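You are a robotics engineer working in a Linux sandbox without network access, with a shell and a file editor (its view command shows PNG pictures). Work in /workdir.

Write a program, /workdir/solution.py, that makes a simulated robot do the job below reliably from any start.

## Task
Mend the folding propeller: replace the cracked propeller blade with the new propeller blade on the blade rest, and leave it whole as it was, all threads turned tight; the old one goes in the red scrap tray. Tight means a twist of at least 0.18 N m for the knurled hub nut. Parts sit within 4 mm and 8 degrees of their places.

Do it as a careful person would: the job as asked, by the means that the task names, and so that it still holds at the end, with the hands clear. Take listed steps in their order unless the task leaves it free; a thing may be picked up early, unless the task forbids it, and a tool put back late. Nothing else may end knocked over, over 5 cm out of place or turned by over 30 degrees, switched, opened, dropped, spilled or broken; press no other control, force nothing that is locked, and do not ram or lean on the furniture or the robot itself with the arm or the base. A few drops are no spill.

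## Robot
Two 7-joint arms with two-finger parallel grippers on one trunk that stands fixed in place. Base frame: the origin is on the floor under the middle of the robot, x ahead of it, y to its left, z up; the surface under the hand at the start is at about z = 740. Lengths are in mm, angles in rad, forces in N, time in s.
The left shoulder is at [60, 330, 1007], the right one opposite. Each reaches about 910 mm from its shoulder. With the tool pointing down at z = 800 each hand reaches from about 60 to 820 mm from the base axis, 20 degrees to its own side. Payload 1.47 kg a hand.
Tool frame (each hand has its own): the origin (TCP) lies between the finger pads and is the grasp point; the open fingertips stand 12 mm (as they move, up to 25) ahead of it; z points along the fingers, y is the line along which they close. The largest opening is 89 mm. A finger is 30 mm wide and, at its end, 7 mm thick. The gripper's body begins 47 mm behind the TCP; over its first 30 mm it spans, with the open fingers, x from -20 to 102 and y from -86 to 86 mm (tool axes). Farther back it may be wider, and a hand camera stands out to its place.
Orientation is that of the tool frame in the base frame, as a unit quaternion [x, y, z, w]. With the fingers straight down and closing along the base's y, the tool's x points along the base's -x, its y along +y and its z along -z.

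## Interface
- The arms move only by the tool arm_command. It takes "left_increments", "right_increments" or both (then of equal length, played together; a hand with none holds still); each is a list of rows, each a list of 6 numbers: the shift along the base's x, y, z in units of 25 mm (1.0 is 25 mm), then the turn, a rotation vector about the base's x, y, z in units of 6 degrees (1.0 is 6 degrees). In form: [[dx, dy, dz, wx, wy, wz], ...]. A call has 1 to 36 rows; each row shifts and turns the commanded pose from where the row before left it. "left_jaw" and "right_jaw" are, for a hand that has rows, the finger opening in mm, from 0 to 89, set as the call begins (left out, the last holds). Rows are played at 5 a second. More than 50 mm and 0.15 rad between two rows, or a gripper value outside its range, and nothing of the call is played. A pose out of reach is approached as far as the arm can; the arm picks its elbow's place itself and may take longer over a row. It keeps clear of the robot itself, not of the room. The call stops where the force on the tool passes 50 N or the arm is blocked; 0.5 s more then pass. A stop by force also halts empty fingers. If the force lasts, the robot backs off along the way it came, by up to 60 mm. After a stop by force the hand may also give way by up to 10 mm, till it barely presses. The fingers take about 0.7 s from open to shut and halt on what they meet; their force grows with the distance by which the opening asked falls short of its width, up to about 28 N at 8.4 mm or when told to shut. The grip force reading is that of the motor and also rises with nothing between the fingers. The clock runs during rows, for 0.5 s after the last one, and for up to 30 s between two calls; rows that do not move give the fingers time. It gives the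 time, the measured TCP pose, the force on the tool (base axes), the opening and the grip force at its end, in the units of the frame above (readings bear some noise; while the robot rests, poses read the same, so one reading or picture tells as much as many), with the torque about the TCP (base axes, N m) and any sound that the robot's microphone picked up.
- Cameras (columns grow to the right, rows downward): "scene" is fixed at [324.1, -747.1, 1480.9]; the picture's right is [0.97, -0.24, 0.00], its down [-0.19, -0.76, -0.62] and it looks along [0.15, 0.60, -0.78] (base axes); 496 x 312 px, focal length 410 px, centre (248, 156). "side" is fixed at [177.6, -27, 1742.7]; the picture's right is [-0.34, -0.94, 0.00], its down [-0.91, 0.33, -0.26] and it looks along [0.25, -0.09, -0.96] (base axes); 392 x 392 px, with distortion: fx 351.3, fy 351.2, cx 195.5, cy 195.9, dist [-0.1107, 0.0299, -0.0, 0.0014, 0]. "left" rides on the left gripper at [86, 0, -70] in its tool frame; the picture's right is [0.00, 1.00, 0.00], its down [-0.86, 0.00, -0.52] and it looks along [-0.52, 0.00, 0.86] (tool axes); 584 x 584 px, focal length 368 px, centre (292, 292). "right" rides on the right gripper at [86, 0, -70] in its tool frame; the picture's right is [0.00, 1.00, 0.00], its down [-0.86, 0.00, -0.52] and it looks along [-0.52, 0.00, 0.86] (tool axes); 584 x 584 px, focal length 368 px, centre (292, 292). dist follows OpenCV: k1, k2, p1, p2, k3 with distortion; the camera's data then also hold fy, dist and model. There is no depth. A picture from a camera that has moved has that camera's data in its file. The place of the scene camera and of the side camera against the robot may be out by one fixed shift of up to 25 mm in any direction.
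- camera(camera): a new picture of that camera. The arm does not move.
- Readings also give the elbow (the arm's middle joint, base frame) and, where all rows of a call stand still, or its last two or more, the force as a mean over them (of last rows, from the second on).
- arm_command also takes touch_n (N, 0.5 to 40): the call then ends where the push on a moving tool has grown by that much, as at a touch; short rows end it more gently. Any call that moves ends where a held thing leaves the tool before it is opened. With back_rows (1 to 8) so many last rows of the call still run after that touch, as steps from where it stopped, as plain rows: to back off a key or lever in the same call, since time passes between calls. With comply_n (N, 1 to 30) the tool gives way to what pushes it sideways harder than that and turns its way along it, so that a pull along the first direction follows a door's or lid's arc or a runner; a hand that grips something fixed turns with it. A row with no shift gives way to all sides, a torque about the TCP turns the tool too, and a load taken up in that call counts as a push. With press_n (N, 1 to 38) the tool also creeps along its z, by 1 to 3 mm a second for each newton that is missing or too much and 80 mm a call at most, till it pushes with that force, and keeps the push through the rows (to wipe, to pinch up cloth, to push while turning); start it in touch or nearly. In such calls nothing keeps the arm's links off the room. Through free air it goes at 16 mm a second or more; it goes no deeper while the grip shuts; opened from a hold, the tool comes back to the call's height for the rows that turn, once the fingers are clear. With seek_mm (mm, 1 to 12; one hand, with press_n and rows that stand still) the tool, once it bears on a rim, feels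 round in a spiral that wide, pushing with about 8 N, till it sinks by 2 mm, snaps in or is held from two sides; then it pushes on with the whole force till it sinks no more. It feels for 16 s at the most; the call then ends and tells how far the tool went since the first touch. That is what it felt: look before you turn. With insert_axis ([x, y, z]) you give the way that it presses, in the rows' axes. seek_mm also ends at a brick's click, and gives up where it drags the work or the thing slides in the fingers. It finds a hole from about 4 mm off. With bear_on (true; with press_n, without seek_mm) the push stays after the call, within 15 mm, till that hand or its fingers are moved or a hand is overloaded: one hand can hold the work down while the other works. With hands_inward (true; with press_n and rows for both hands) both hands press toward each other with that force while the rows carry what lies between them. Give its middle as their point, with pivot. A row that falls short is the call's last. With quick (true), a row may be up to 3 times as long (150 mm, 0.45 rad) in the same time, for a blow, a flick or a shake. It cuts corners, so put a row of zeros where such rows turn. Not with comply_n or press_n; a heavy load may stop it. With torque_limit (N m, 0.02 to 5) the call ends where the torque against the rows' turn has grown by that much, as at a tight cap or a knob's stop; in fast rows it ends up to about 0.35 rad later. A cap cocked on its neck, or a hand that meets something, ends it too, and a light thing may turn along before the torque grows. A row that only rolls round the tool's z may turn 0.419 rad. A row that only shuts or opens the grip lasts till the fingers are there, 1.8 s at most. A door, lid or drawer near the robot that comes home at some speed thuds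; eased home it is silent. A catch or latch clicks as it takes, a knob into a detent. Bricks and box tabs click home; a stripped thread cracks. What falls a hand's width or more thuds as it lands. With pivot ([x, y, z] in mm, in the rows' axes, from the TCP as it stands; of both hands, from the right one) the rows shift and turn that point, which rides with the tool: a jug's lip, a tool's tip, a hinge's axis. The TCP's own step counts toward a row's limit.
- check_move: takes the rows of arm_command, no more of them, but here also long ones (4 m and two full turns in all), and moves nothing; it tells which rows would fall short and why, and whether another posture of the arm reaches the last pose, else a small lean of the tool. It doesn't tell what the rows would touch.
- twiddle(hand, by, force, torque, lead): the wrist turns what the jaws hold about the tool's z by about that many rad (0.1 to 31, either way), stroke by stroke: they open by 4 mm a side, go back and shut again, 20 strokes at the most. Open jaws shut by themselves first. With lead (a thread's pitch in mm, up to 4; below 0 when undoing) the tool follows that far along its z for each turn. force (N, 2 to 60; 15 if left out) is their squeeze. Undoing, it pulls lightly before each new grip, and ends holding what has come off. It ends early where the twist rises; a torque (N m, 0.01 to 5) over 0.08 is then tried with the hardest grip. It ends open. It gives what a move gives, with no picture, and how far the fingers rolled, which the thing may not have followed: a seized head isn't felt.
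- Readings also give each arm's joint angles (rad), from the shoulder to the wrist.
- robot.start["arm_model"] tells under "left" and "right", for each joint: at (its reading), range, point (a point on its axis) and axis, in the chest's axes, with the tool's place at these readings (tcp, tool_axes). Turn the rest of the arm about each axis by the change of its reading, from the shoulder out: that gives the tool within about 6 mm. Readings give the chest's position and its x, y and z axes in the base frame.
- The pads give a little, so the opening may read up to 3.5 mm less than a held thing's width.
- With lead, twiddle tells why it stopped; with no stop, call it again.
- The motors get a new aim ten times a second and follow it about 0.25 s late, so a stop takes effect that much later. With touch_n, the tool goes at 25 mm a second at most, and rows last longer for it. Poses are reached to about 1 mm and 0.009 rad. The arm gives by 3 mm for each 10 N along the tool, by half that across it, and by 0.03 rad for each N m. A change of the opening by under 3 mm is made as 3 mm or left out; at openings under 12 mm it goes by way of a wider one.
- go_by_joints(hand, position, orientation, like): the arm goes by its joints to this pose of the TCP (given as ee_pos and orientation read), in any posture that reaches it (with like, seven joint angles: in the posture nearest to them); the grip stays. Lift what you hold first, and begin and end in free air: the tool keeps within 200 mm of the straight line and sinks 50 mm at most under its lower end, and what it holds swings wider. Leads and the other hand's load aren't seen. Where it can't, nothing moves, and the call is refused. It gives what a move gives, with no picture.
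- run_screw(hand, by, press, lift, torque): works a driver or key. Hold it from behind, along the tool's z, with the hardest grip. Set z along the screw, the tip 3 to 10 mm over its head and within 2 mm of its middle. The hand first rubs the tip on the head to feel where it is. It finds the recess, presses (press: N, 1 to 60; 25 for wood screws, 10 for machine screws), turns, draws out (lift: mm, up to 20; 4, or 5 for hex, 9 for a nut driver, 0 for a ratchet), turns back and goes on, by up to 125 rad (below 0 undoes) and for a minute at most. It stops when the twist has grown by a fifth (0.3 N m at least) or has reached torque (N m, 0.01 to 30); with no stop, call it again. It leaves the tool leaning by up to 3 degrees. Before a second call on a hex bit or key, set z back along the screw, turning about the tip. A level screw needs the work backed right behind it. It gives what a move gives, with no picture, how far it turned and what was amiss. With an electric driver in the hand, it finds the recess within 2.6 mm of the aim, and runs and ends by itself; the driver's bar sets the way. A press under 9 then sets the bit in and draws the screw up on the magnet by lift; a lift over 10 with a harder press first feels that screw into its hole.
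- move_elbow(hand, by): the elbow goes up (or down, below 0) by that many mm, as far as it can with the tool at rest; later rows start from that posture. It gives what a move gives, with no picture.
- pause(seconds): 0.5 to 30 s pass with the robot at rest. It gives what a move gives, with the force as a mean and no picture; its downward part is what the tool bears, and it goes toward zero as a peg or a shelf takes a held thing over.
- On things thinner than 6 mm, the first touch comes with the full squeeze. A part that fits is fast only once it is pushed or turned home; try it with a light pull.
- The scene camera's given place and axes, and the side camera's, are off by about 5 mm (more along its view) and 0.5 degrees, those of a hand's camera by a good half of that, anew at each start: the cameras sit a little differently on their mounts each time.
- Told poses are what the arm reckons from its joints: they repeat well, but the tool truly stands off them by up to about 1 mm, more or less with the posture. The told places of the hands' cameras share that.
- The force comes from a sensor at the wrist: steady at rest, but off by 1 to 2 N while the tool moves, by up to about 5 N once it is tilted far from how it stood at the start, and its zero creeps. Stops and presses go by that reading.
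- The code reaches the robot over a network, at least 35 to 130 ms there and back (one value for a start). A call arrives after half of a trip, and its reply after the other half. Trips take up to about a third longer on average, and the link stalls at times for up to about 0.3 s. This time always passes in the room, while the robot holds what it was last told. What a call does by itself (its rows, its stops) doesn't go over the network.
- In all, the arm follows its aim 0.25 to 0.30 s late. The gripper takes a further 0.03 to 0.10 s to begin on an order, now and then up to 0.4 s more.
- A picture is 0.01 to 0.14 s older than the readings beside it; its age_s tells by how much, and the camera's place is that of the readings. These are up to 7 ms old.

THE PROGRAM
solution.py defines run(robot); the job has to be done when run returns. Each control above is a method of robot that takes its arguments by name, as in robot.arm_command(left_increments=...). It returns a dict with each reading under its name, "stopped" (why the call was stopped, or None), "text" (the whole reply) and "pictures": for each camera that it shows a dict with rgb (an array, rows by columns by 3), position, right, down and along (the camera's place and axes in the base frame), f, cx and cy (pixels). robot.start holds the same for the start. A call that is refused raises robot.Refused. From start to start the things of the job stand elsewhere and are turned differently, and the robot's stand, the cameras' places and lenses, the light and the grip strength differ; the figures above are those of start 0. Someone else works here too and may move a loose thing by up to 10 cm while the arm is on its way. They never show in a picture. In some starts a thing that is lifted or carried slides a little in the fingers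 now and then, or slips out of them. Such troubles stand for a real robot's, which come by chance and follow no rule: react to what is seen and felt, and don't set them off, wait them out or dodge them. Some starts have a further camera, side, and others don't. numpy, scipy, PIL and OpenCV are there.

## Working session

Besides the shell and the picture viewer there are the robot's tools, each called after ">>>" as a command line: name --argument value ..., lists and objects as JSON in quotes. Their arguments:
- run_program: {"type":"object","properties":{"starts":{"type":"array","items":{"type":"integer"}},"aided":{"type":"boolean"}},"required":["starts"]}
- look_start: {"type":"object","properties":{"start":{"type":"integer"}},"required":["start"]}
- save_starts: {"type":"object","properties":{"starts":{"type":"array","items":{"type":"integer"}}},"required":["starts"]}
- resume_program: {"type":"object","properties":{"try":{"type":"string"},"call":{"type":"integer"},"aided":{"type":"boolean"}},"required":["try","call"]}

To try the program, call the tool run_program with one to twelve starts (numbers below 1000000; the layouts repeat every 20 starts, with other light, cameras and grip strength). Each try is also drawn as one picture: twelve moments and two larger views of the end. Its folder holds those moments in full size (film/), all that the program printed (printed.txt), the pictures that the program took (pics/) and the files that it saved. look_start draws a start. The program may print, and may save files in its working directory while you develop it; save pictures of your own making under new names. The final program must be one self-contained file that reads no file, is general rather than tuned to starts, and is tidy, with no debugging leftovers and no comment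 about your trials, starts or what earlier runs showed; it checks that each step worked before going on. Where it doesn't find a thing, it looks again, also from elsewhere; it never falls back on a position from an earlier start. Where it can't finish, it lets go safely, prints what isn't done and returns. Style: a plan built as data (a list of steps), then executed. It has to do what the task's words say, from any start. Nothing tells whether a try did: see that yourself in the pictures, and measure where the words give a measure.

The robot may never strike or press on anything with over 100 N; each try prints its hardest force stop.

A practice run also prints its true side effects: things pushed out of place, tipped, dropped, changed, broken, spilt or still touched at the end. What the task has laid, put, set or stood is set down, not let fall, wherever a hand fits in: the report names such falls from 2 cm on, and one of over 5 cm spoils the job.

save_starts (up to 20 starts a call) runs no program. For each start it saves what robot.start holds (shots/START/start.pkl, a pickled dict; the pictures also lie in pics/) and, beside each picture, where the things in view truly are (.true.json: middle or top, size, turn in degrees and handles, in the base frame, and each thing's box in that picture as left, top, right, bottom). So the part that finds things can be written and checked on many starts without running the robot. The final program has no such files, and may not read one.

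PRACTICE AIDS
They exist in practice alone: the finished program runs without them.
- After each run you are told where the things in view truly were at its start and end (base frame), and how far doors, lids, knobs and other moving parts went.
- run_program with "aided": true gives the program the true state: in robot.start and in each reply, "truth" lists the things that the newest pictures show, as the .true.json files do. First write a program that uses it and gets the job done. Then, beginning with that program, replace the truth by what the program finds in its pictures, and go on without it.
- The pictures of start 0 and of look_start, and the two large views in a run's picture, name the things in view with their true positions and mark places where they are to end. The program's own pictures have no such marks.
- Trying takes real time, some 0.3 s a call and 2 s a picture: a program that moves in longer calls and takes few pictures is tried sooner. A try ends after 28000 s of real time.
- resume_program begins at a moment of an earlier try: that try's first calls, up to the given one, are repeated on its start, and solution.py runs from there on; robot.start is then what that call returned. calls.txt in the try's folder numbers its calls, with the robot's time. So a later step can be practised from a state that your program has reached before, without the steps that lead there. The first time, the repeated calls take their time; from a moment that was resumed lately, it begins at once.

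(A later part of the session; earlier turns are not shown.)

```bash
cd /workdir; for s in 133 126 130 132; do echo "=== $s"; awk '/^== set both|^== see that|^== make room/{f=1} f{print} /^== done/{f=0}' runs/044_start$s/log.txt | grep -v 'FIT BLADE <list' | cut -c1-170; done; grep -c . runs/044_start133/log.txt
```

```text
=== 133
== make room over the scrap tray
== done True cpu 0.1
== set both blades straight
147 move<rise<travel<look_from                   t=479 [424.6 -46.6 915.    0.2   0.  -91.9] F=[-0.3, 0.1, -0.1] w=39.1 j3=1.9 j7=-55  
148 move<travel<look_from<glance_from            t=480 [ 424.8  -20.  1039.9   -0.1    0.1  -90.2] F=[0.0, 0.2, 0.0] w=88.9 j3=1.9 j7=-49  
149 look<look_from<glance_from<look_both_ways    t=480 [ 424.8  -20.  1039.9   -0.1    0.1  -90.2] F=[0.0, 0.2, 0.0] w=88.9 j3=1.9 j7=-49  
    PIC 34
150 move<travel<look_from<glance_from            t=486 [ 425.2  -19.8 1039.7   -0.2    0.    90. ] F=[0.0, 0.0, -0.1] w=88.9 j3=1.7 j7=131  
151 look<look_from<glance_from<look_both_ways    t=486 [ 425.2  -19.8 1039.7   -0.2    0.    90. ] F=[0.0, 0.0, -0.1] w=88.9 j3=1.7 j7=131  
    PIC 35
    FIT BASE check_stand pic34 s=0.80 col=0.64 X=[425.5 -20.7 740.    0.    0.  -91.9] d=[ 0.6  0.3  0.   0.   0.  -0. ]
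    FIT BLADE measure_fold pic34 s=0.42 col=0.65 X=[424.4 -48.1 798.   -0.5  -0.4 164.1] d=[-0.2  0.9  0.  -0.5 -0.4 -2. ]
    FIT BLADE measure_fold pic34 s=0.42 col=0.61 X=[424.2 -48.  798.   -0.6  -1.5 171.5] d=[ 0.1  0.9  0.  -0.6 -1.5 -0.7]
    FIT BLADE measure_fold pic34 s=0.41 col=0.57 X=[424.4 -48.  798.   -0.7  -0.2 178.1] d=[-0.1  0.9  0.  -0.7 -0.2 -0.1]
    FIT BLADE measure_fold pic34 s=0.41 col=0.54 X=[ 424.3  -48.1  798.    -0.6   -0.9 -176.8] d=[ 0.2  1.   0.  -0.6 -0.9 -1. ]
    FIT BLADE measure_fold pic34 s=0.44 col=0.54 X=[ 424.7  -48.   798.    -0.6    1.3 -172.1] d=[-0.1  0.9  0.  -0.6  1.3 -2.3]
    FIT BLADE measure_fold pic34 s=0.41 col=0.64 X=[ 424.4  -48.1  798.    -0.6   -0.1 -162.5] d=[ 0.3  0.9  0.  -0.6 -0.1  1.3]
    FIT BLADE measure_fold pic34 s=0.41 col=0.66 X=[ 424.4  -48.   798.    -0.7    0.2 -156.5] d=[ 0.3  0.9  0.  -0.7  0.2  1.4]
    FIT BLADE measure_fold pic34 s=0.42 col=0.68 X=[ 424.5  -48.   798.    -0.7    0.7 -154.2] d=[ 0.3  0.8  0.  -0.7  0.7 -2.4]
    FIT BLADE measure_fold pic34 s=0.39 col=0.61 X=[ 424.5  -48.   798.    -0.6    0.7 -144.8] d=[ 0.4  0.8  0.  -0.6  0.7  1. ]
    FIT BLADE measure_fold pic34 s=0.40 col=0.57 X=[ 424.4  -48.1  798.    -0.7    0.  -139.7] d=[ 0.6  0.7  0.  -0.7  0.   0.1]
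    FIT BLADE measure_fold pic34 s=0.41 col=0.59 X=[ 424.4  -48.   798.    -0.6    0.3 -132.4] d=[ 0.7  0.6  0.  -0.6  0.3  1.5]
    FIT BLADE measure_fold pic34 s=0.40 col=0.59 X=[ 424.4  -48.1  798.    -0.5    0.1 -126.8] d=[ 0.8  0.6  0.  -0.5  0.1  1. ]
    FIT BLADE measure_fold pic34 s=0.39 col=0.62 X=[ 424.4  -48.   798.    -0.5    0.6 -123.2] d=[ 0.8  0.5  0.  -0.5  0.6 -1.4]
    FIT BLADE measure_fold pic34 s=0.39 col=0.65 X=[ 424.5  -47.9  798.    -0.5    1.  -117.3] d=[ 0.7  0.4  0.  -0.5  1.1 -1.5]
    FIT BLADE measure_fold pic34 s=0.39 col=0.66 X=[ 424.5  -47.9  798.    -0.3    1.3 -110.3] d=[ 0.7  0.4  0.  -0.3  1.3 -0.4]
    FIT BLADE measure_fold pic34 s=0.39 col=0.66 X=[ 424.4  -48.   798.    -0.3    0.8 -103.1] d=[ 0.8  0.3  0.  -0.3  0.8  0.7]
    FIT BLADE measure_fold pic34 s=0.74 col=0.97 X=[424.6 -47.9 798.    0.8   1.2 -91.5] d=[0.8 0.4 0.  0.8 1.2 6.3]
    FIT BLADE measure_fold pic34 s=0.74 col=0.97 X=[424.6 -47.9 798.    0.8   1.2 -91.5] d=[0.8 0.3 0.  0.8 1.2 0.3]
    FIT BLADE measure_fold pic34 s=0.46 col=0.96 X=[424.4 -48.  798.   -0.2   0.9 -85.5] d=[ 0.9 -0.1  0.  -0.2  0.9  0.3]
    FIT BLADE measure_fold pic34 s=0.41 col=0.92 X=[424.4 -47.8 798.   -0.3   1.9 -82.1] d=[ 0.7 -0.1  0.  -0.2  1.9 -2.3]
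    FIT BLADE measure_fold pic34 s=0.39 col=0.78 X=[424.4 -48.  798.    0.1   0.9 -75.1] d=[ 0.8 -0.2  0.   0.1  0.9 -1.3]
    FIT BLADE measure_fold pic34 s=0.43 col=0.69 X=[424.4 -47.9 798.    0.1   1.4 -67.8] d=[ 0.7 -0.3  0.   0.1  1.4  0.1]
    FIT BLADE measure_fold pic34 s=0.42 col=0.67 X=[424.5 -48.1 798.    0.2   0.5 -60.7] d=[ 0.9 -0.4  0.   0.2  0.5  1.1]
    FIT BLADE measure_fold pic34 s=0.43 col=0.65 X=[424.3 -47.9 798.    0.1   1.7 -57.2] d=[ 0.6 -0.5  0.   0.1  1.7 -1.4]
    FIT BLADE measure_fold pic34 s=0.43 col=0.62 X=[424.4 -48.  798.    0.2   0.8 -53.4] d=[ 0.7 -0.6  0.   0.2  0.8 -3.6]
    FIT BLADE measure_fold pic34 s=0.41 col=0.58 X=[424.4 -48.1 798.    0.3   0.7 -44.8] d=[ 0.7 -0.7  0.   0.3  0.7 -1. ]
    FIT BLADE measure_fold pic34 s=0.42 col=0.58 X=[424.3 -47.9 798.    0.5   1.7 -38. ] d=[ 0.4 -0.6  0.   0.5  1.7 -0.2]
    FIT BLADE measure_fold pic34 s=0.41 col=0.55 X=[424.6 -48.1 798.    0.6  -0.7 -31.6] d=[ 0.7 -0.7  0.   0.6 -0.7  0.3]
    FIT BLADE measure_fold pic34 s=0.43 col=0.56 X=[424.3 -48.  798.    0.5   1.  -25.9] d=[ 0.3 -0.8  0.   0.5  1.  -0. ]
    FIT BLADE measure_fold pic34 s=0.43 col=0.57 X=[424.5 -48.  798.    0.6   0.2 -21.5] d=[ 0.4 -0.8  0.   0.6  0.2 -1.7]
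    FIT BLADE measure_fold pic34 s=0.45 col=0.54 X=[424.5 -48.  798.    0.6   0.2 -13.5] d=[ 0.3 -0.9  0.   0.6  0.2  0.3]
    FIT BLADE measure_fold pic34 s=0.44 col=0.54 X=[424.8 -48.1 798.    0.7  -1.7  -7.2] d=[ 0.5 -0.9  0.   0.7 -1.7  0.7]
    FIT BLADE measure_fold pic34 s=0.49 col=0.55 X=[424.9 -48.  798.    0.8  -2.4  -0.9] d=[ 0.5 -0.9  0.   0.8 -2.4  0.9]
    FIT BLADE measure_fold pic34 s=0.49 col=0.57 X=[424.8 -48.  798.    0.6  -1.7   6.8] d=[ 0.3 -0.9  0.   0.7 -1.7  2.6]
    FIT BLADE measure_fold pic34 s=0.49 col=0.65 X=[424.9 -48.  798.    0.6  -2.2  11.6] d=[ 0.3 -0.9  0.   0.6 -2.2  1.5]
    FIT BLADE measure_fold pic35 s=0.37 col=0.79 X=[424.2 -47.2 798.   -1.   -0.1 164.5] d=[ 0.1  0.2  0.  -1.1 -0.1 -1.6]
    FIT BLADE measure_fold pic35 s=0.39 col=0.68 X=[424.1 -47.2 798.   -1.2  -0.5 174.1] d=[ 0.3  0.2  0.  -1.2 -0.5  1.9]
    FIT BLADE measure_fold pic35 s=0.39 col=0.66 X=[424.1 -47.2 798.   -1.2  -0.2 176.1] d=[ 0.3  0.1  0.  -1.2 -0.2 -2.1]
    FIT BLADE measure_fold pic35 s=0.35 col=0.66 X=[ 424.1  -47.2  798.    -1.3    0.1 -176.5] d=[ 0.3  0.1  0.  -1.3  0.1 -0.6]
    FIT BLADE measure_fold pic35 s=0.38 col=0.65 X=[ 424.1  -47.5  798.    -0.6   -0.3 -169.3] d=[ 0.4  0.3  0.  -0.6 -0.3  0.6]
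    FIT BLADE measure_fold pic35 s=0.35 col=0.65 X=[ 424.1  -47.4  798.    -0.9    0.3 -163.1] d=[ 0.3  0.2  0.  -0.9  0.3  0.8]
    FIT BLADE measure_fold pic35 s=0.37 col=0.63 X=[ 424.   -47.4  798.    -1.    -0.1 -156.6] d=[ 0.4  0.1  0.  -1.  -0.1  1.2]
    FIT BLADE measure_fold pic35 s=0.38 col=0.64 X=[ 424.1  -47.4  798.    -0.9    0.2 -152.5] d=[ 0.4  0.1  0.  -0.9  0.2 -0.7]
    FIT BLADE measure_fold pic35 s=0.37 col=0.68 X=[ 424.2  -47.3  798.    -0.8    1.4 -146.4] d=[ 0.2  0.   0.  -0.8  1.4 -0.5]
    FIT BLADE measure_fold pic35 s=0.45 col=0.69 X=[ 424.2  -47.2  798.    -0.9    1.6 -140.7] d=[ 0.2 -0.   0.  -0.9  1.6 -0.8]
    FIT BLADE measure_fold pic35 s=0.50 col=0.68 X=[ 424.1  -47.2  798.    -1.1    1.1 -133.9] d=[ 0.3 -0.1  0.  -1.1  1.1 -0. ]
    FIT BLADE measure_fold pic35 s=0.49 col=0.65 X=[ 424.2  -47.2  798.    -1.     1.2 -126.8] d=[ 0.2 -0.1  0.  -1.   1.2  1.1]
    FIT BLADE measure_fold pic35 s=0.52 col=0.70 X=[ 424.1  -47.2  798.    -1.1    1.3 -123. ] d=[ 0.3 -0.2  0.  -1.1  1.3 -1.1]
    FIT BLADE measure_fold pic35 s=0.53 col=0.76 X=[ 424.1  -47.2  798.    -0.9    1.4 -117.9] d=[ 0.2 -0.2  0.  -0.8  1.4 -2. ]
    FIT BLADE measure_fold pic35 s=0.55 col=0.79 X=[ 424.1  -47.2  798.    -0.7    1.5 -110.4] d=[ 0.2 -0.2  0.  -0.7  1.5 -0.6]
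    FIT BLADE measure_fold pic35 s=0.56 col=0.85 X=[424.2 -47.3 798.   -0.3   1.6 -98. ] d=[ 0.2 -0.1  0.  -0.4  1.6  5.9]
    FIT BLADE measure_fold pic35 s=0.80 col=0.98 X=[424.4 -47.  798.    0.3   3.  -91.5] d=[-0.2  0.   0.   0.1  3.   6.3]
    FIT BLADE measure_fold pic35 s=0.80 col=0.98 X=[424.4 -46.9 798.    0.2   3.  -91.5] d=[-0.2  0.   0.   0.1  3.   0.3]
    FIT BLADE measure_fold pic35 s=0.80 col=0.98 X=[424.4 -46.9 798.    0.    3.  -91.5] d=[-0.2  0.   0.   0.2  3.  -5.7]
    FIT BLADE measure_fold pic35 s=0.60 col=0.79 X=[424.3 -47.3 798.    0.    1.7 -82.5] d=[ 0.1 -0.1  0.   0.1  1.7 -2.7]
    FIT BLADE measure_fold pic35 s=0.55 col=0.80 X=[424.3 -47.3 798.    0.3   1.4 -72.9] d=[ 0.2 -0.1  0.   0.2  1.4  1. ]
    FIT BLADE measure_fold pic35 s=0.55 col=0.77 X=[424.3 -47.4 798.    0.3   1.2 -64.7] d=[ 0.2 -0.1  0.   0.3  1.2  3.1]
    FIT BLADE measure_fold pic35 s=0.54 col=0.73 X=[424.3 -47.3 798.    0.5   1.5 -61.6] d=[ 0.1 -0.1  0.   0.5  1.5  0.2]
    FIT BLADE measure_fold pic35 s=0.52 col=0.66 X=[424.5 -47.3 798.    0.6   1.4 -57.8] d=[ 0.2 -0.   0.   0.6  1.4 -2. ]
    FIT BLADE measure_fold pic35 s=0.51 col=0.66 X=[424.4 -47.3 798.    0.6   1.3 -51.6] d=[ 0.1 -0.1  0.   0.6  1.3 -1.8]
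    FIT BLADE measure_fold pic35 s=0.51 col=0.61 X=[424.3 -47.4 798.    0.5   0.9 -43.2] d=[ 0.2 -0.3  0.   0.5  0.9  0.6]
    FIT BLADE measure_fold pic35 s=0.43 col=0.58 X=[424.2 -47.4 798.    0.4   1.2 -37.7] d=[ 0.1 -0.3  0.   0.4  1.2  0.1]
    FIT BLADE measure_fold pic35 s=0.37 col=0.56 X=[424.3 -47.4 798.    0.6   0.8 -31.4] d=[ 0.1 -0.3  0.   0.6  0.9  0.5]
    FIT BLADE measure_fold pic35 s=0.35 col=0.54 X=[424.4 -47.6 798.    0.3  -0.2 -25.7] d=[ 0.2 -0.4  0.   0.3 -0.2  0.1]
    FIT BLADE measure_fold pic35 s=0.36 col=0.56 X=[424.6 -47.6 798.    0.4  -0.9 -19.9] d=[ 0.3 -0.4  0.   0.4 -0.9 -0. ]
    FIT BLADE measure_fold pic35 s=0.36 col=0.61 X=[424.8 -47.6 798.    0.5  -1.6 -14.4] d=[ 0.5 -0.4  0.   0.5 -1.6 -0.6]
    FIT BLADE measure_fold pic35 s=0.39 col=0.64 X=[424.8 -47.7 798.    0.4  -2.3  -7.3] d=[ 0.5 -0.5  0.   0.4 -2.3  0.6]
    FIT BLADE measure_fold pic35 s=0.38 col=0.65 X=[424.6 -47.5 798.    0.4  -1.2  -1.7] d=[ 0.3 -0.4  0.   0.4 -1.2  0.1]
    FIT BLADE measure_fold pic35 s=0.40 col=0.67 X=[424.9 -47.4 798.    0.7  -3.    3.7] d=[ 0.5 -0.3  0.   0.7 -3.  -0.5]
    FIT BLADE measure_fold pic35 s=0.41 col=0.66 X=[424.8 -47.  798.    1.4  -3.2  10.5] d=[ 0.4  0.   0.   1.5 -3.2  0.4]
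    FIT BLADE measure_fold pic34 s=0.45 col=0.66 X=[426.7   6.4 798.   -0.6  -2.  -14.8] d=[ 0.7 -0.3  0.  -0.6 -2.  -1. ]
    FIT BLADE measure_fold pic34 s=0.50 col=0.67 X=[426.9   6.4 798.   -0.5  -3.   -7.1] d=[ 0.9 -0.3  0.  -0.4 -3.   0.7]
    FIT BLADE measure_fold pic34 s=0.47 col=0.66 X=[426.6   6.5 798.   -0.3  -1.   -1.4] d=[ 0.5 -0.3  0.  -0.3 -1.   0.5]
    FIT BLADE measure_fold pic34 s=0.47 col=0.65 X=[426.6   6.5 798.   -0.3  -1.    4.6] d=[ 0.4 -0.3  0.  -0.3 -1.   0.5]
    FIT BLADE measure_fold pic34 s=0.44 col=0.65 X=[426.4   6.6 798.   -0.1  -0.2  10.7] d=[ 0.3 -0.3  0.  -0.1 -0.2  0.5]
    FIT BLADE measure_fold pic34 s=0.42 col=0.65 X=[426.4   6.5 798.   -0.3  -0.1  15.2] d=[ 0.2 -0.4  0.  -0.3 -0.1 -0.9]
    FIT BLADE measure_fold pic34 s=0.44 col=0.63 X=[426.4   6.4 798.   -0.5   0.5  22.6] d=[ 0.1 -0.5  0.  -0.5  0.5  0.4]
    FIT BLADE measure_fold pic34 s=0.43 col=0.60 X=[426.4   6.5 798.   -0.6   0.3  27.9] d=[ 0.1 -0.5  0.  -0.6  0.3 -0.2]
    FIT BLADE measure_fold pic34 s=0.44 col=0.58 X=[426.4   6.5 798.   -0.4   0.4  35. ] d=[ 0.  -0.5  0.  -0.4  0.4  0.8]
    FIT BLADE measure_fold pic34 s=0.55 col=0.58 X=[426.4   6.5 798.   -0.4   0.3  40.3] d=[-0.  -0.4  0.  -0.4  0.3  0.1]
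    FIT BLADE measure_fold pic34 s=0.59 col=0.66 X=[426.4   6.5 798.   -0.3   0.7  47.5] d=[-0.1 -0.5  0.  -0.3  0.7  1.4]
    FIT BLADE measure_fold pic34 s=0.59 col=0.66 X=[426.4   6.4 798.   -0.5   0.6  54.3] d=[-0.2 -0.5  0.  -0.5  0.6  2.1]
    FIT BLADE measure_fold pic34 s=0.60 col=0.69 X=[426.5   6.5 798.   -0.5   0.5  57.1] d=[-0.2 -0.5  0.  -0.5  0.5 -1.1]
    FIT BLADE measure_fold pic34 s=0.60 col=0.78 X=[426.4   6.4 798.   -0.4   0.7  63.3] d=[-0.3 -0.4  0.  -0.4  0.7 -0.8]
    FIT BLADE measure_fold pic34 s=0.59 col=0.74 X=[426.4   6.4 798.   -0.3   0.9  69.5] d=[-0.3 -0.4  0.  -0.3  0.9 -0.7]
    FIT BLADE measure_fold pic34 s=0.62 col=0.81 X=[426.4   6.4 798.   -0.    1.2  77.6] d=[-0.4 -0.3  0.  -0.   1.2  1.5]
    FIT BLADE measure_fold pic34 s=0.80 col=0.99 X=[426.2   6.3 798.    0.5   1.5  88.2] d=[-0.6 -0.2  0.   0.4  1.5  6. ]
    FIT BLADE measure_fold pic34 s=0.80 col=0.99 X=[426.2   6.3 798.    0.5   1.5  88.2] d=[-0.6 -0.1  0.   0.5  1.5  0. ]
    FIT BLADE measure_fold pic34 s=0.80 col=0.99 X=[426.2   6.3 798.    0.4   1.5  88.2] d=[-0.6 -0.1  0.   0.5  1.5 -5.9]
    FIT BLADE measure_fold pic34 s=0.60 col=0.82 X=[426.3   6.4 798.    0.4   1.   97.3] d=[-0.5 -0.1  0.   0.4  1.  -2.9]
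    FIT BLADE measure_fold pic34 s=0.56 col=0.76 X=[426.2   6.4 798.    0.6   0.8 107. ] d=[-0.5  0.   0.   0.6  0.8  0.8]
    FIT BLADE measure_fold pic34 s=0.59 col=0.72 X=[426.2   6.4 798.    0.8   0.5 113.3] d=[-0.4  0.1  0.   0.8  0.5  1.2]
    FIT BLADE measure_fold pic34 s=0.59 col=0.65 X=[426.2   6.4 798.    0.8   0.4 120.2] d=[-0.4  0.1  0.   0.8  0.4  2. ]
    FIT BLADE measure_fold pic34 s=0.58 col=0.68 X=[426.2   6.4 798.    0.8   0.4 124.4] d=[-0.4  0.2  0.   0.8  0.4  0.2]
    FIT BLADE measure_fold pic34 s=0.58 col=0.72 X=[426.2   6.4 798.    0.8   0.3 129.5] d=[-0.4  0.2  0.   0.8  0.3 -0.6]
    FIT BLADE measure_fold pic34 s=0.61 col=0.65 X=[426.3   6.4 798.    0.6   0.4 135.7] d=[-0.4  0.2  0.   0.6  0.4 -0.5]
    FIT BLADE measure_fold pic34 s=0.52 col=0.64 X=[426.2   6.4 798.    0.8  -0.  141.7] d=[-0.3  0.3  0.   0.8 -0.  -0.5]
    FIT BLADE measure_fold pic34 s=0.46 col=0.69 X=[426.3   6.4 798.    0.8   0.1 148. ] d=[-0.3  0.3  0.   0.8  0.1 -0.2]
    FIT BLADE measure_fold pic34 s=0.46 col=0.70 X=[426.2   6.5 798.    0.7  -0.2 154.1] d=[-0.2  0.3  0.   0.7 -0.2 -0. ]
    FIT BLADE measure_fold pic34 s=0.47 col=0.70 X=[426.3   6.4 798.    0.7   0.3 161.3] d=[-0.3  0.4  0.   0.7  0.3  1.1]
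    FIT BLADE measure_fold pic34 s=0.50 col=0.69 X=[425.8   6.6 798.    0.5  -2.5 165.1] d=[ 0.2  0.3  0.   0.5 -2.5 -1. ]
    FIT BLADE measure_fold pic34 s=0.46 col=0.70 X=[426.1   6.5 798.    0.5  -1.1 172.3] d=[-0.   0.3  0.   0.5 -1.1  0.1]
    FIT BLADE measure_fold pic34 s=0.53 col=0.79 X=[426.5   6.4 798.    0.9   0.9 178.4] d=[-0.4  0.5  0.   0.9  0.9  0.2]
    FIT BLADE measure_fold pic34 s=0.45 col=0.75 X=[ 426.2    6.5  798.     0.4   -0.7 -177.3] d=[-0.   0.3  0.   0.4 -0.7 -1.5]
    FIT BLADE measure_fold pic34 s=0.44 col=0.68 X=[ 426.1    6.4  798.     0.5   -1.3 -170.9] d=[ 0.1  0.4  0.   0.5 -1.3 -1. ]
    FIT BLADE measure_fold pic35 s=0.41 col=0.64 X=[426.1   6.9 798.   -0.8  -1.2 -13.6] d=[ 0.  -0.   0.  -0.8 -1.2  0.3]
    FIT BLADE measure_fold pic35 s=0.38 col=0.61 X=[426.3   6.8 798.   -0.7  -2.  -10.2] d=[ 0.1 -0.   0.  -0.8 -2.  -2.4]
    FIT BLADE measure_fold pic35 s=0.36 col=0.63 X=[425.8   7.  798.   -0.6   1.1  -3.3] d=[-0.3  0.1  0.  -0.6  1.1 -1.5]
    FIT BLADE measure_fold pic35 s=0.35 col=0.59 X=[425.9   6.9 798.   -0.7   0.6   3.8] d=[-0.2  0.   0.  -0.7  0.6 -0.4]
    FIT BLADE measure_fold pic35 s=0.33 col=0.53 X=[426.1   6.9 798.   -0.7  -0.2  10.1] d=[-0.   0.   0.  -0.7 -0.2 -0.1]
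    FIT BLADE measure_fold pic35 s=0.37 col=0.54 X=[426.1   6.9 798.   -0.7   0.2  15.8] d=[-0.1  0.   0.  -0.7  0.2 -0.4]
    FIT BLADE measure_fold pic35 s=0.37 col=0.56 X=[426.1   6.9 798.   -0.6  -0.3  22.1] d=[ 0.   0.1  0.  -0.6 -0.3 -0.1]
    FIT BLADE measure_fold pic35 s=0.36 col=0.56 X=[426.2   6.9 798.   -0.8  -0.6  27.3] d=[ 0.1 -0.   0.  -0.8 -0.6 -0.8]
    FIT BLADE measure_fold pic35 s=0.40 col=0.56 X=[426.3   7.  798.   -0.7  -1.1  33.9] d=[ 0.2  0.   0.  -0.7 -1.1 -0.2]
< truncated lines 127-1096 >
... 0.5    1.3  -40.2] d=[ 1.3 -0.5  0.   0.5  1.3 -0.7]
    FIT BLADE measure_fold pic40 s=0.28 col=0.18 X=[ 513.2 -290.6  798.     0.5    3.2  -34.3] d=[ 1.  -0.6  0.   0.6  3.2 -0.9]
    FIT BLADE measure_fold pic40 s=0.25 col=0.15 X=[ 513.8 -290.8  798.     0.7   -1.4  -26.6] d=[ 1.5 -0.6  0.   0.7 -1.4  0.9]
    FIT BLADE measure_fold pic40 s=0.25 col=0.13 X=[ 513.5 -290.7  798.     0.9    0.5  -22.3] d=[ 1.1 -0.7  0.   0.9  0.5 -0.9]
    FIT BLADE measure_fold pic40 s=0.27 col=0.15 X=[ 513.7 -290.7  798.     1.1   -0.5  -14.7] d=[ 1.2 -0.8  0.   1.1 -0.5  0.7]
    FIT BLADE measure_fold pic40 s=0.27 col=0.16 X=[ 513.7 -290.8  798.     0.9   -0.7   -9.4] d=[ 1.2 -1.   0.   0.9 -0.7  0.1]
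    FIT BLADE measure_fold pic40 s=0.26 col=0.19 X=[ 513.6 -290.6  798.     1.1   -0.5   -3.7] d=[ 0.9 -1.   0.   1.1 -0.5 -0.3]
    FIT BLADE measure_fold pic40 s=0.27 col=0.19 X=[ 513.1 -290.7  798.     1.3    2.7    1.3] d=[ 0.4 -1.2  0.   1.3  2.7 -1.3]
    FIT BLADE measure_fold pic40 s=0.27 col=0.21 X=[ 513.7 -290.7  798.     1.    -0.8    9.3] d=[ 0.7 -1.3  0.   1.  -0.7  0.8]
    FIT BLADE measure_fold pic40 s=0.24 col=0.20 X=[ 513.5 -290.7  798.     1.2   -0.    14.1] d=[ 0.5 -1.3  0.   1.2 -0.  -0.5]
    FIT BLADE measure_fold pic40 s=0.27 col=0.27 X=[ 513.5 -290.7  798.     1.1   -0.1   20.3] d=[ 0.3 -1.3  0.   1.1 -0.1 -0.2]
    FIT BLADE measure_fold pic41 s=0.32 col=0.08 X=[ 513.4 -289.4  798.    -0.2    1.8  177.5] d=[-0.6 -0.2  0.  -0.2  1.8  1. ]
    FIT BLADE measure_fold pic41 s=0.31 col=0.11 X=[ 513.2 -289.6  798.    -0.2    0.5 -178.7] d=[-0.4  0.1  0.  -0.2  0.5 -1.3]
    FIT BLADE measure_fold pic41 s=0.33 col=0.09 X=[ 513.2 -289.5  798.    -0.4    0.4 -171.4] d=[-0.4  0.   0.  -0.4  0.4  0. ]
    FIT BLADE measure_fold pic41 s=0.33 col=0.10 X=[ 513.3 -289.5  798.    -0.3    1.6 -165.8] d=[-0.6  0.1  0.  -0.3  1.6 -0.4]
    FIT BLADE measure_fold pic41 s=0.34 col=0.14 X=[ 513.3 -289.5  798.    -0.3    1.5 -159.8] d=[-0.5  0.2  0.  -0.3  1.5 -0.4]
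    FIT BLADE measure_fold pic41 s=0.35 col=0.15 X=[ 513.  -289.5  798.    -0.4    0.  -153.3] d=[-0.3  0.1  0.  -0.4  0.   0.1]
    FIT BLADE measure_fold pic41 s=0.33 col=0.11 X=[ 513.1 -289.5  798.    -0.5    0.1 -148.4] d=[-0.3  0.2  0.  -0.5  0.2 -1. ]
    FIT BLADE measure_fold pic41 s=0.37 col=0.10 X=[ 513.1 -289.6  798.    -0.3    0.3 -142.3] d=[-0.2  0.2  0.  -0.3  0.3 -0.8]
    FIT BLADE measure_fold pic41 s=0.41 col=0.08 X=[ 513.1 -289.6  798.    -0.3   -0.2 -135.1] d=[-0.2  0.3  0.  -0.3 -0.2  0.4]
    FIT BLADE measure_fold pic41 s=0.40 col=0.12 X=[ 513.1 -289.7  798.    -0.4   -0.2 -130.6] d=[-0.2  0.3  0.  -0.4 -0.2 -1.2]
    FIT BLADE measure_fold pic41 s=0.42 col=0.19 X=[ 513.1 -289.6  798.    -0.3   -0.1 -121.4] d=[-0.1  0.4  0.  -0.3 -0.1  2. ]
    FIT BLADE measure_fold pic41 s=0.43 col=0.19 X=[ 513.  -289.7  798.    -0.6   -0.3 -115.5] d=[-0.   0.2  0.  -0.6 -0.3  2. ]
    FIT BLADE measure_fold pic41 s=0.42 col=0.20 X=[ 512.9 -289.7  798.    -0.5   -0.3 -113.6] d=[ 0.   0.2  0.  -0.5 -0.3 -2.2]
    FIT BLADE measure_fold pic41 s=0.44 col=0.23 X=[ 513.1 -289.7  798.    -0.3   -0.3 -107.7] d=[ 0.   0.4  0.  -0.4 -0.3 -2.3]
    FIT BLADE measure_fold pic41 s=0.44 col=0.24 X=[ 513.  -289.7  798.    -0.2   -0.4 -100.8] d=[ 0.1  0.3  0.  -0.2 -0.4 -1.3]
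    FIT BLADE measure_fold pic41 s=0.45 col=0.33 X=[ 513.2 -289.7  798.    -0.3    0.1  -88.4] d=[ 0.1  0.5  0.  -0.3  0.1  5.1]
    FIT BLADE measure_fold pic41 s=0.66 col=0.43 X=[ 512.9 -289.5  798.    -0.4    0.6  -81. ] d=[-0.   0.1  0.  -0.4  0.6  6.4]
    FIT BLADE measure_fold pic41 s=0.67 col=0.43 X=[ 512.8 -289.5  798.    -0.4    0.7  -81. ] d=[-0.   0.1  0.  -0.4  0.7  0.5]
    FIT BLADE measure_fold pic41 s=0.67 col=0.43 X=[ 512.8 -289.5  798.    -0.4    0.6  -81. ] d=[-0.   0.1  0.  -0.3  0.7 -5.5]
    FIT BLADE measure_fold pic41 s=0.45 col=0.33 X=[ 513.  -289.7  798.    -0.3    0.2  -73.1] d=[ 0.2  0.1  0.  -0.3  0.2 -3.6]
    FIT BLADE measure_fold pic41 s=0.48 col=0.33 X=[ 513.  -289.6  798.    -0.3    0.4  -63.9] d=[ 0.2  0.2  0.  -0.3  0.4 -0.4]
    FIT BLADE measure_fold pic41 s=0.46 col=0.30 X=[ 512.9 -289.7  798.    -0.4    0.5  -57.1] d=[ 0.2  0.1  0.  -0.4  0.5  0.3]
    FIT BLADE measure_fold pic41 s=0.47 col=0.15 X=[ 513.1 -289.5  798.    -0.2    1.2  -49.1] d=[ 0.2  0.3  0.  -0.2  1.2  2.3]
    FIT BLADE measure_fold pic41 s=0.43 col=0.14 X=[ 512.9 -289.6  798.    -0.3    0.8  -47.2] d=[ 0.1  0.1  0.  -0.3  0.8 -1.7]
    FIT BLADE measure_fold pic41 s=0.45 col=0.12 X=[ 513.1 -289.7  798.    -0.2    0.2  -40.2] d=[ 0.4  0.1  0.  -0.2  0.2 -0.7]
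    FIT BLADE measure_fold pic41 s=0.37 col=0.09 X=[ 512.8 -289.4  798.    -0.1    2.4  -33.2] d=[-0.1  0.1  0.  -0.1  2.4  0.2]
    FIT BLADE measure_fold pic41 s=0.34 col=0.09 X=[ 513.2 -289.7  798.    -0.1   -0.6  -26.6] d=[ 0.5  0.   0.  -0.1 -0.6  0.9]
    FIT BLADE measure_fold pic41 s=0.34 col=0.08 X=[ 512.9 -289.6  798.    -0.2    1.4  -21.1] d=[ 0.1 -0.   0.  -0.2  1.4  0.4]
    FIT BLADE measure_fold pic41 s=0.31 col=0.10 X=[ 513.  -289.7  798.     0.    -0.1  -13.8] d=[ 0.3 -0.   0.   0.  -0.1  1.7]
    FIT BLADE measure_fold pic41 s=0.34 col=0.10 X=[ 513.2 -289.7  798.    -0.1   -1.3   -8.9] d=[ 0.5 -0.1  0.  -0.1 -1.3  0.5]
    FIT BLADE measure_fold pic41 s=0.35 col=0.11 X=[ 513.3 -289.8  798.    -0.1   -1.1   -4.1] d=[ 0.6 -0.2  0.  -0.1 -1.1 -0.6]
    FIT BLADE measure_fold pic41 s=0.35 col=0.10 X=[ 513.3 -289.6  798.     0.3   -1.8    2.7] d=[ 0.6 -0.1  0.   0.3 -1.8  0.1]
    FIT BLADE measure_fold pic41 s=0.34 col=0.08 X=[ 513.3 -289.4  798.     0.6   -3.2    6.9] d=[ 0.5  0.   0.   0.5 -3.2 -1.6]
    FIT BLADE measure_fold pic41 s=0.31 col=0.06 X=[ 513.2 -289.5  798.     0.3   -1.2   14.3] d=[ 0.4 -0.1  0.   0.3 -1.2 -0.2]
    FIT BLADE measure_fold pic41 s=0.32 col=0.06 X=[ 512.9 -289.6  798.     0.3    0.4   22.1] d=[ 0.1 -0.1  0.   0.3  0.4  1.6]
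    FIT BLADE measure_fold pic40 s=0.33 col=0.06 X=[ 504.4 -236.5  798.    -0.6    0.5   -2.5] d=[-0.3 -0.3  0.  -0.6  0.5  1. ]
    FIT BLADE measure_fold pic40 s=0.31 col=0.07 X=[ 504.5 -236.7  798.    -0.4    1.8    1.5] d=[-0.3 -0.5  0.  -0.4  1.8 -1. ]
    FIT BLADE measure_fold pic40 s=0.32 col=0.07 X=[ 504.5 -236.6  798.    -0.     0.2    9.3] d=[-0.2 -0.4  0.  -0.   0.2  0.7]
    FIT BLADE measure_fold pic40 s=0.33 col=0.07 X=[ 504.8 -236.5  798.    -0.7   -2.    15. ] d=[ 0.  -0.4  0.  -0.7 -2.   0.4]
    FIT BLADE measure_fold pic40 s=0.33 col=0.13 X=[ 504.5 -236.7  798.     0.     2.6   20.8] d=[-0.4 -0.5  0.   0.   2.6  0.3]
    FIT BLADE measure_fold pic40 s=0.33 col=0.14 X=[ 504.3 -236.5  798.    -0.2    1.3   26. ] d=[-0.5 -0.2  0.  -0.2  1.3 -0.5]
    FIT BLADE measure_fold pic40 s=0.38 col=0.15 X=[ 504.7 -236.2  798.    -0.2   -0.6   33.5] d=[-0.1 -0.   0.  -0.2 -0.6  0.9]
    FIT BLADE measure_fold pic40 s=0.40 col=0.14 X=[ 504.6 -236.4  798.     0.    -0.3   37.5] d=[-0.2 -0.1  0.   0.  -0.3 -1.1]
    FIT BLADE measure_fold pic40 s=0.40 col=0.13 X=[ 504.5 -236.3  798.    -0.1    0.8   44.6] d=[-0.3  0.   0.  -0.1  0.8  0. ]
    FIT BLADE measure_fold pic40 s=0.44 col=0.19 X=[ 504.5 -236.3  798.    -0.1    0.2   52. ] d=[-0.3  0.   0.  -0.1  0.2  1.4]
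    FIT BLADE measure_fold pic40 s=0.45 col=0.24 X=[ 504.6 -236.4  798.    -0.2    0.1   58. ] d=[-0.2 -0.1  0.  -0.2  0.1  1.4]
    FIT BLADE measure_fold pic40 s=0.44 col=0.28 X=[ 504.5 -236.3  798.     0.    -0.1   63.7] d=[-0.2  0.1  0.   0.  -0.1  1.1]
    FIT BLADE measure_fold pic40 s=0.46 col=0.30 X=[ 504.8 -236.4  798.     0.1   -0.1   66.3] d=[-0.2 -0.2  0.   0.1 -0.1 -2.2]
    FIT BLADE measure_fold pic40 s=0.48 col=0.38 X=[ 504.4 -236.2  798.     0.1    0.1   74.7] d=[-0.1  0.2  0.   0.1  0.1  0.2]
    FIT BLADE measure_fold pic40 s=0.45 col=0.38 X=[ 504.5 -236.2  798.     0.     0.3   79.7] d=[-0.1  0.2  0.   0.   0.3 -0.8]
    FIT BLADE measure_fold pic40 s=0.43 col=0.38 X=[ 504.5 -236.2  798.    -0.1    0.2   89.2] d=[-0.1  0.2  0.  -0.1  0.2  2.6]
    FIT BLADE measure_fold pic40 s=0.67 col=0.53 X=[ 504.7 -236.3  798.    -0.2    0.4   98.5] d=[-0.1  0.   0.  -0.3  0.4  5.9]
    FIT BLADE measure_fold pic40 s=0.66 col=0.53 X=[ 504.7 -236.3  798.    -0.2    0.4   98.5] d=[-0.1  0.   0.  -0.2  0.4 -0.1]
    FIT BLADE measure_fold pic40 s=0.67 col=0.53 X=[ 504.7 -236.3  798.    -0.3    0.5   98.5] d=[-0.1  0.   0.  -0.3  0.5 -6.1]
    FIT BLADE measure_fold pic40 s=0.43 col=0.36 X=[ 504.7 -236.2  798.    -0.1    0.2  107.7] d=[-0.1 -0.   0.  -0.1  0.2 -2.9]
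    FIT BLADE measure_fold pic40 s=0.42 col=0.34 X=[ 504.7 -236.2  798.    -0.2    0.2  116.6] d=[-0.   0.1  0.  -0.2  0.2  0. ]
    FIT BLADE measure_fold pic40 s=0.42 col=0.31 X=[ 504.6 -236.3  798.    -0.1    0.3  124.5] d=[-0.   0.2  0.  -0.1  0.3  1.9]
    FIT BLADE measure_fold pic40 s=0.44 col=0.22 X=[ 504.4 -236.3  798.     0.     0.3  130.4] d=[0.  0.3 0.  0.  0.3 1.9]
    FIT BLADE measure_fold pic40 s=0.42 col=0.25 X=[ 504.6 -236.4  798.    -0.     0.6  133.5] d=[-0.1  0.2  0.  -0.   0.6 -1. ]
    FIT BLADE measure_fold pic40 s=0.40 col=0.22 X=[ 505.  -236.5  798.     0.2    0.5  140.3] d=[-0.4  0.1  0.   0.2  0.5 -0.3]
    FIT BLADE measure_fold pic40 s=0.32 col=0.20 X=[ 504.8 -236.5  798.     0.     0.3  146.3] d=[-0.3  0.2  0.   0.   0.3 -0.3]
    FIT BLADE measure_fold pic40 s=0.32 col=0.19 X=[ 504.6 -236.5  798.     0.2   -0.1  152.3] d=[-0.1  0.3  0.   0.2 -0.1 -0.3]
    FIT BLADE measure_fold pic40 s=0.32 col=0.20 X=[ 504.8 -236.6  798.     0.3    0.9  157.4] d=[-0.2  0.4  0.   0.3  0.9 -1.2]
    FIT BLADE measure_fold pic40 s=0.35 col=0.24 X=[ 504.8 -236.5  798.     0.2    0.   164.2] d=[-0.2  0.4  0.   0.2  0.  -0.4]
    FIT BLADE measure_fold pic40 s=0.31 col=0.15 X=[ 504.9 -236.7  798.     0.4    1.   171.3] d=[-0.2  0.5  0.   0.4  1.   0.7]
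    FIT BLADE measure_fold pic40 s=0.37 col=0.06 X=[ 505.  -237.   798.    -0.1   -1.9  178. ] d=[-0.4  0.8  0.  -0.  -1.9  1.4]
    FIT BLADE measure_fold pic40 s=0.33 col=0.12 X=[ 504.9 -236.8  798.     0.1    0.5  179.9] d=[-0.2  0.6  0.   0.1  0.5 -2.7]
    FIT BLADE measure_fold pic40 s=0.29 col=0.07 X=[ 504.9 -236.7  798.     0.    -0.3 -170.3] d=[-0.1  0.6  0.   0.  -0.3  1.1]
    FIT BLADE measure_fold pic40 s=0.30 col=0.09 X=[ 505.  -236.7  798.     0.1   -0.  -166. ] d=[-0.2  0.6  0.   0.1 -0.  -0.5]
    FIT BLADE measure_fold pic40 s=0.31 col=0.07 X=[ 505.2 -236.5  798.     0.2    3.  -160. ] d=[-0.3  0.5  0.   0.3  3.  -0.5]
    FIT BLADE measure_fold pic41 s=0.24 col=0.21 X=[ 504.9 -235.1  798.    -1.1   -1.3   -4.9] d=[ 0.2  1.   0.  -1.1 -1.3 -1.5]
    FIT BLADE measure_fold pic41 s=0.26 col=0.15 X=[ 504.8 -235.   798.    -0.9   -1.2    0.7] d=[ 0.2  1.1  0.  -0.9 -1.2 -1.9]
    FIT BLADE measure_fold pic41 s=0.24 col=0.18 X=[ 504.9 -235.   798.    -0.9   -0.1    7.8] d=[ 0.3  1.1  0.  -0.9 -0.1 -0.8]
    FIT BLADE measure_fold pic41 s=0.23 col=0.12 X=[ 505.1 -234.8  798.    -0.9   -3.7   12.3] d=[ 0.7  1.2  0.  -1.  -3.6 -2.3]
    FIT BLADE measure_fold pic41 s=0.23 col=0.08 X=[ 504.6 -235.   798.    -0.9    2.8   21.9] d=[ 0.3  1.1  0.  -0.9  2.8  1.4]
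    FIT BLADE measure_fold pic41 s=0.24 col=0.06 X=[ 504.7 -235.   798.    -1.     2.3   26.6] d=[ 0.5  1.   0.  -1.   2.3  0.1]
    FIT BLADE measure_fold pic41 s=0.28 col=0.05 X=[ 505.  -234.9  798.    -0.9   -0.    33.9] d=[ 0.9  0.9  0.  -0.9 -0.   1.3]
    FIT BLADE measure_fold pic41 s=0.26 col=0.06 X=[ 505.  -234.8  798.    -0.8   -1.8   37.6] d=[ 1.   0.9  0.  -0.8 -1.8 -0.9]
    FIT BLADE measure_fold pic41 s=0.27 col=0.05 X=[ 504.9 -234.7  798.    -0.6   -1.5   43.4] d=[ 1.2  0.9  0.  -0.6 -1.5 -1.2]
    FIT BLADE measure_fold pic41 s=0.22 col=0.04 X=[ 504.8 -234.9  798.    -0.6    0.4   52. ] d=[ 1.   0.7  0.  -0.6  0.4  1.4]
    FIT BLADE measure_fold pic41 s=0.23 col=0.06 X=[ 504.7 -235.   798.    -0.5    1.5   58.2] d=[ 1.   0.6  0.  -0.5  1.5  1.6]
    FIT BLADE measure_fold pic41 s=0.23 col=0.11 X=[ 504.7 -235.1  798.    -0.4    1.3   63.6] d=[ 1.   0.5  0.  -0.4  1.3  1.1]
    FIT BLADE measure_fold pic41 s=0.26 col=0.13 X=[ 505.  -235.1  798.    -0.2    2.7   68.4] d=[ 1.1  0.1  0.  -0.2  2.7 -0.1]
    FIT BLADE measure_fold pic41 s=0.26 col=0.18 X=[ 504.9 -235.1  798.    -0.1    2.3   74.2] d=[ 1.1  0.1  0.  -0.1  2.3 -0.4]
    FIT BLADE measure_fold pic41 s=0.28 col=0.21 X=[ 504.9 -235.   798.     0.     1.3   81.2] d=[1.2 0.  0.  0.  1.3 0.6]
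    FIT BLADE measure_fold pic41 s=0.25 col=0.21 X=[ 504.7 -235.   798.    -0.2    0.9   86.2] d=[ 1.2  0.1  0.  -0.2  0.9 -0.4]
    FIT BLADE measure_fold pic41 s=0.62 col=0.44 X=[ 504.6 -235.   798.     0.3    0.8   98.7] d=[1.1 0.1 0.  0.3 0.8 6.1]
    FIT BLADE measure_fold pic41 s=0.62 col=0.44 X=[ 504.6 -235.   798.     0.3    0.8   98.7] d=[ 1.1 -0.1  0.   0.3  0.8  0.1]
    FIT BLADE measure_fold pic41 s=0.62 col=0.44 X=[ 504.6 -235.1  798.     0.3    0.8   98.7] d=[ 1.1 -0.2  0.   0.4  0.8 -5.9]
    FIT BLADE measure_fold pic41 s=0.28 col=0.20 X=[ 504.9 -235.   798.     0.4    1.4  110.4] d=[ 1.  -0.6  0.   0.4  1.4 -0.2]
    FIT BLADE measure_fold pic41 s=0.26 col=0.16 X=[ 504.7 -234.9  798.     0.4   -0.3  117.1] d=[ 1.1 -0.5  0.   0.4 -0.3  0.5]
    FIT BLADE measure_fold pic41 s=0.29 col=0.09 X=[ 504.7 -234.8  798.     0.6   -0.5  124.6] d=[ 1.1 -0.7  0.   0.6 -0.4  2.1]
    FIT BLADE measure_fold pic41 s=0.29 col=0.08 X=[ 504.6 -235.1  798.     0.6    1.   129.3] d=[ 0.9 -0.5  0.   0.6  1.   0.7]
    FIT BLADE measure_fold pic41 s=0.28 col=0.06 X=[ 505.3 -234.9  798.     0.6    2.3  133.6] d=[ 0.4 -1.3  0.   0.6  2.2 -0.9]
    FIT BLADE measure_fold pic41 s=0.25 col=0.09 X=[ 504.9 -234.9  798.     0.8    0.6  140.8] d=[ 0.6 -1.1  0.   0.8  0.6  0.3]
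    FIT BLADE measure_fold pic41 s=0.28 col=0.04 X=[ 504.8 -235.2  798.     1.     1.6  149.3] d=[ 0.4 -0.8  0.   1.   1.6  2.8]
    FIT BLADE measure_fold pic41 s=0.26 col=0.05 X=[ 505.1 -235.1  798.     0.7    2.8  150.8] d=[ 0.2 -1.   0.   0.8  2.7 -1.8]
    FIT BLADE measure_fold pic41 s=0.31 col=0.08 X=[ 504.5 -235.1  798.     0.9    1.   156.8] d=[ 0.5 -0.9  0.   0.9  1.  -1.7]
    FIT BLADE measure_fold pic41 s=0.29 col=0.10 X=[ 504.7 -234.9  798.     0.9   -1.2  165.1] d=[ 0.4 -1.2  0.   0.9 -1.2  0.5]
    FIT BLADE measure_fold pic41 s=0.26 col=0.10 X=[ 505.1 -235.   798.     1.     2.5  169.2] d=[-0.2 -1.2  0.   1.1  2.5 -1.4]
    FIT BLADE measure_fold pic41 s=0.25 col=0.17 X=[ 504.7 -234.9  798.     0.4   -0.9  177.3] d=[ 0.1 -1.2  0.   0.4 -0.9  0.7]
    FIT BLADE measure_fold pic41 s=0.25 col=0.13 X=[ 504.9 -234.9  798.     1.     0.3 -178.2] d=[-0.3 -1.2  0.   1.   0.2 -0.7]
    FIT BLADE measure_fold pic41 s=0.26 col=0.11 X=[ 504.6 -234.9  798.     1.    -2.2 -169.2] d=[-0.1 -1.2  0.   1.  -2.2  2.2]
    FIT BLADE measure_fold pic41 s=0.24 col=0.14 X=[ 504.8 -235.   798.     0.8   -1.1 -164.2] d=[-0.4 -1.1  0.   0.8 -1.1  1.3]
    FIT BLADE measure_fold pic41 s=0.26 col=0.19 X=[ 505.  -234.9  798.     1.1    0.9 -157.9] d=[-0.7 -1.   0.   1.1  1.   1.6]
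== done True cpu 1.8
1094
```

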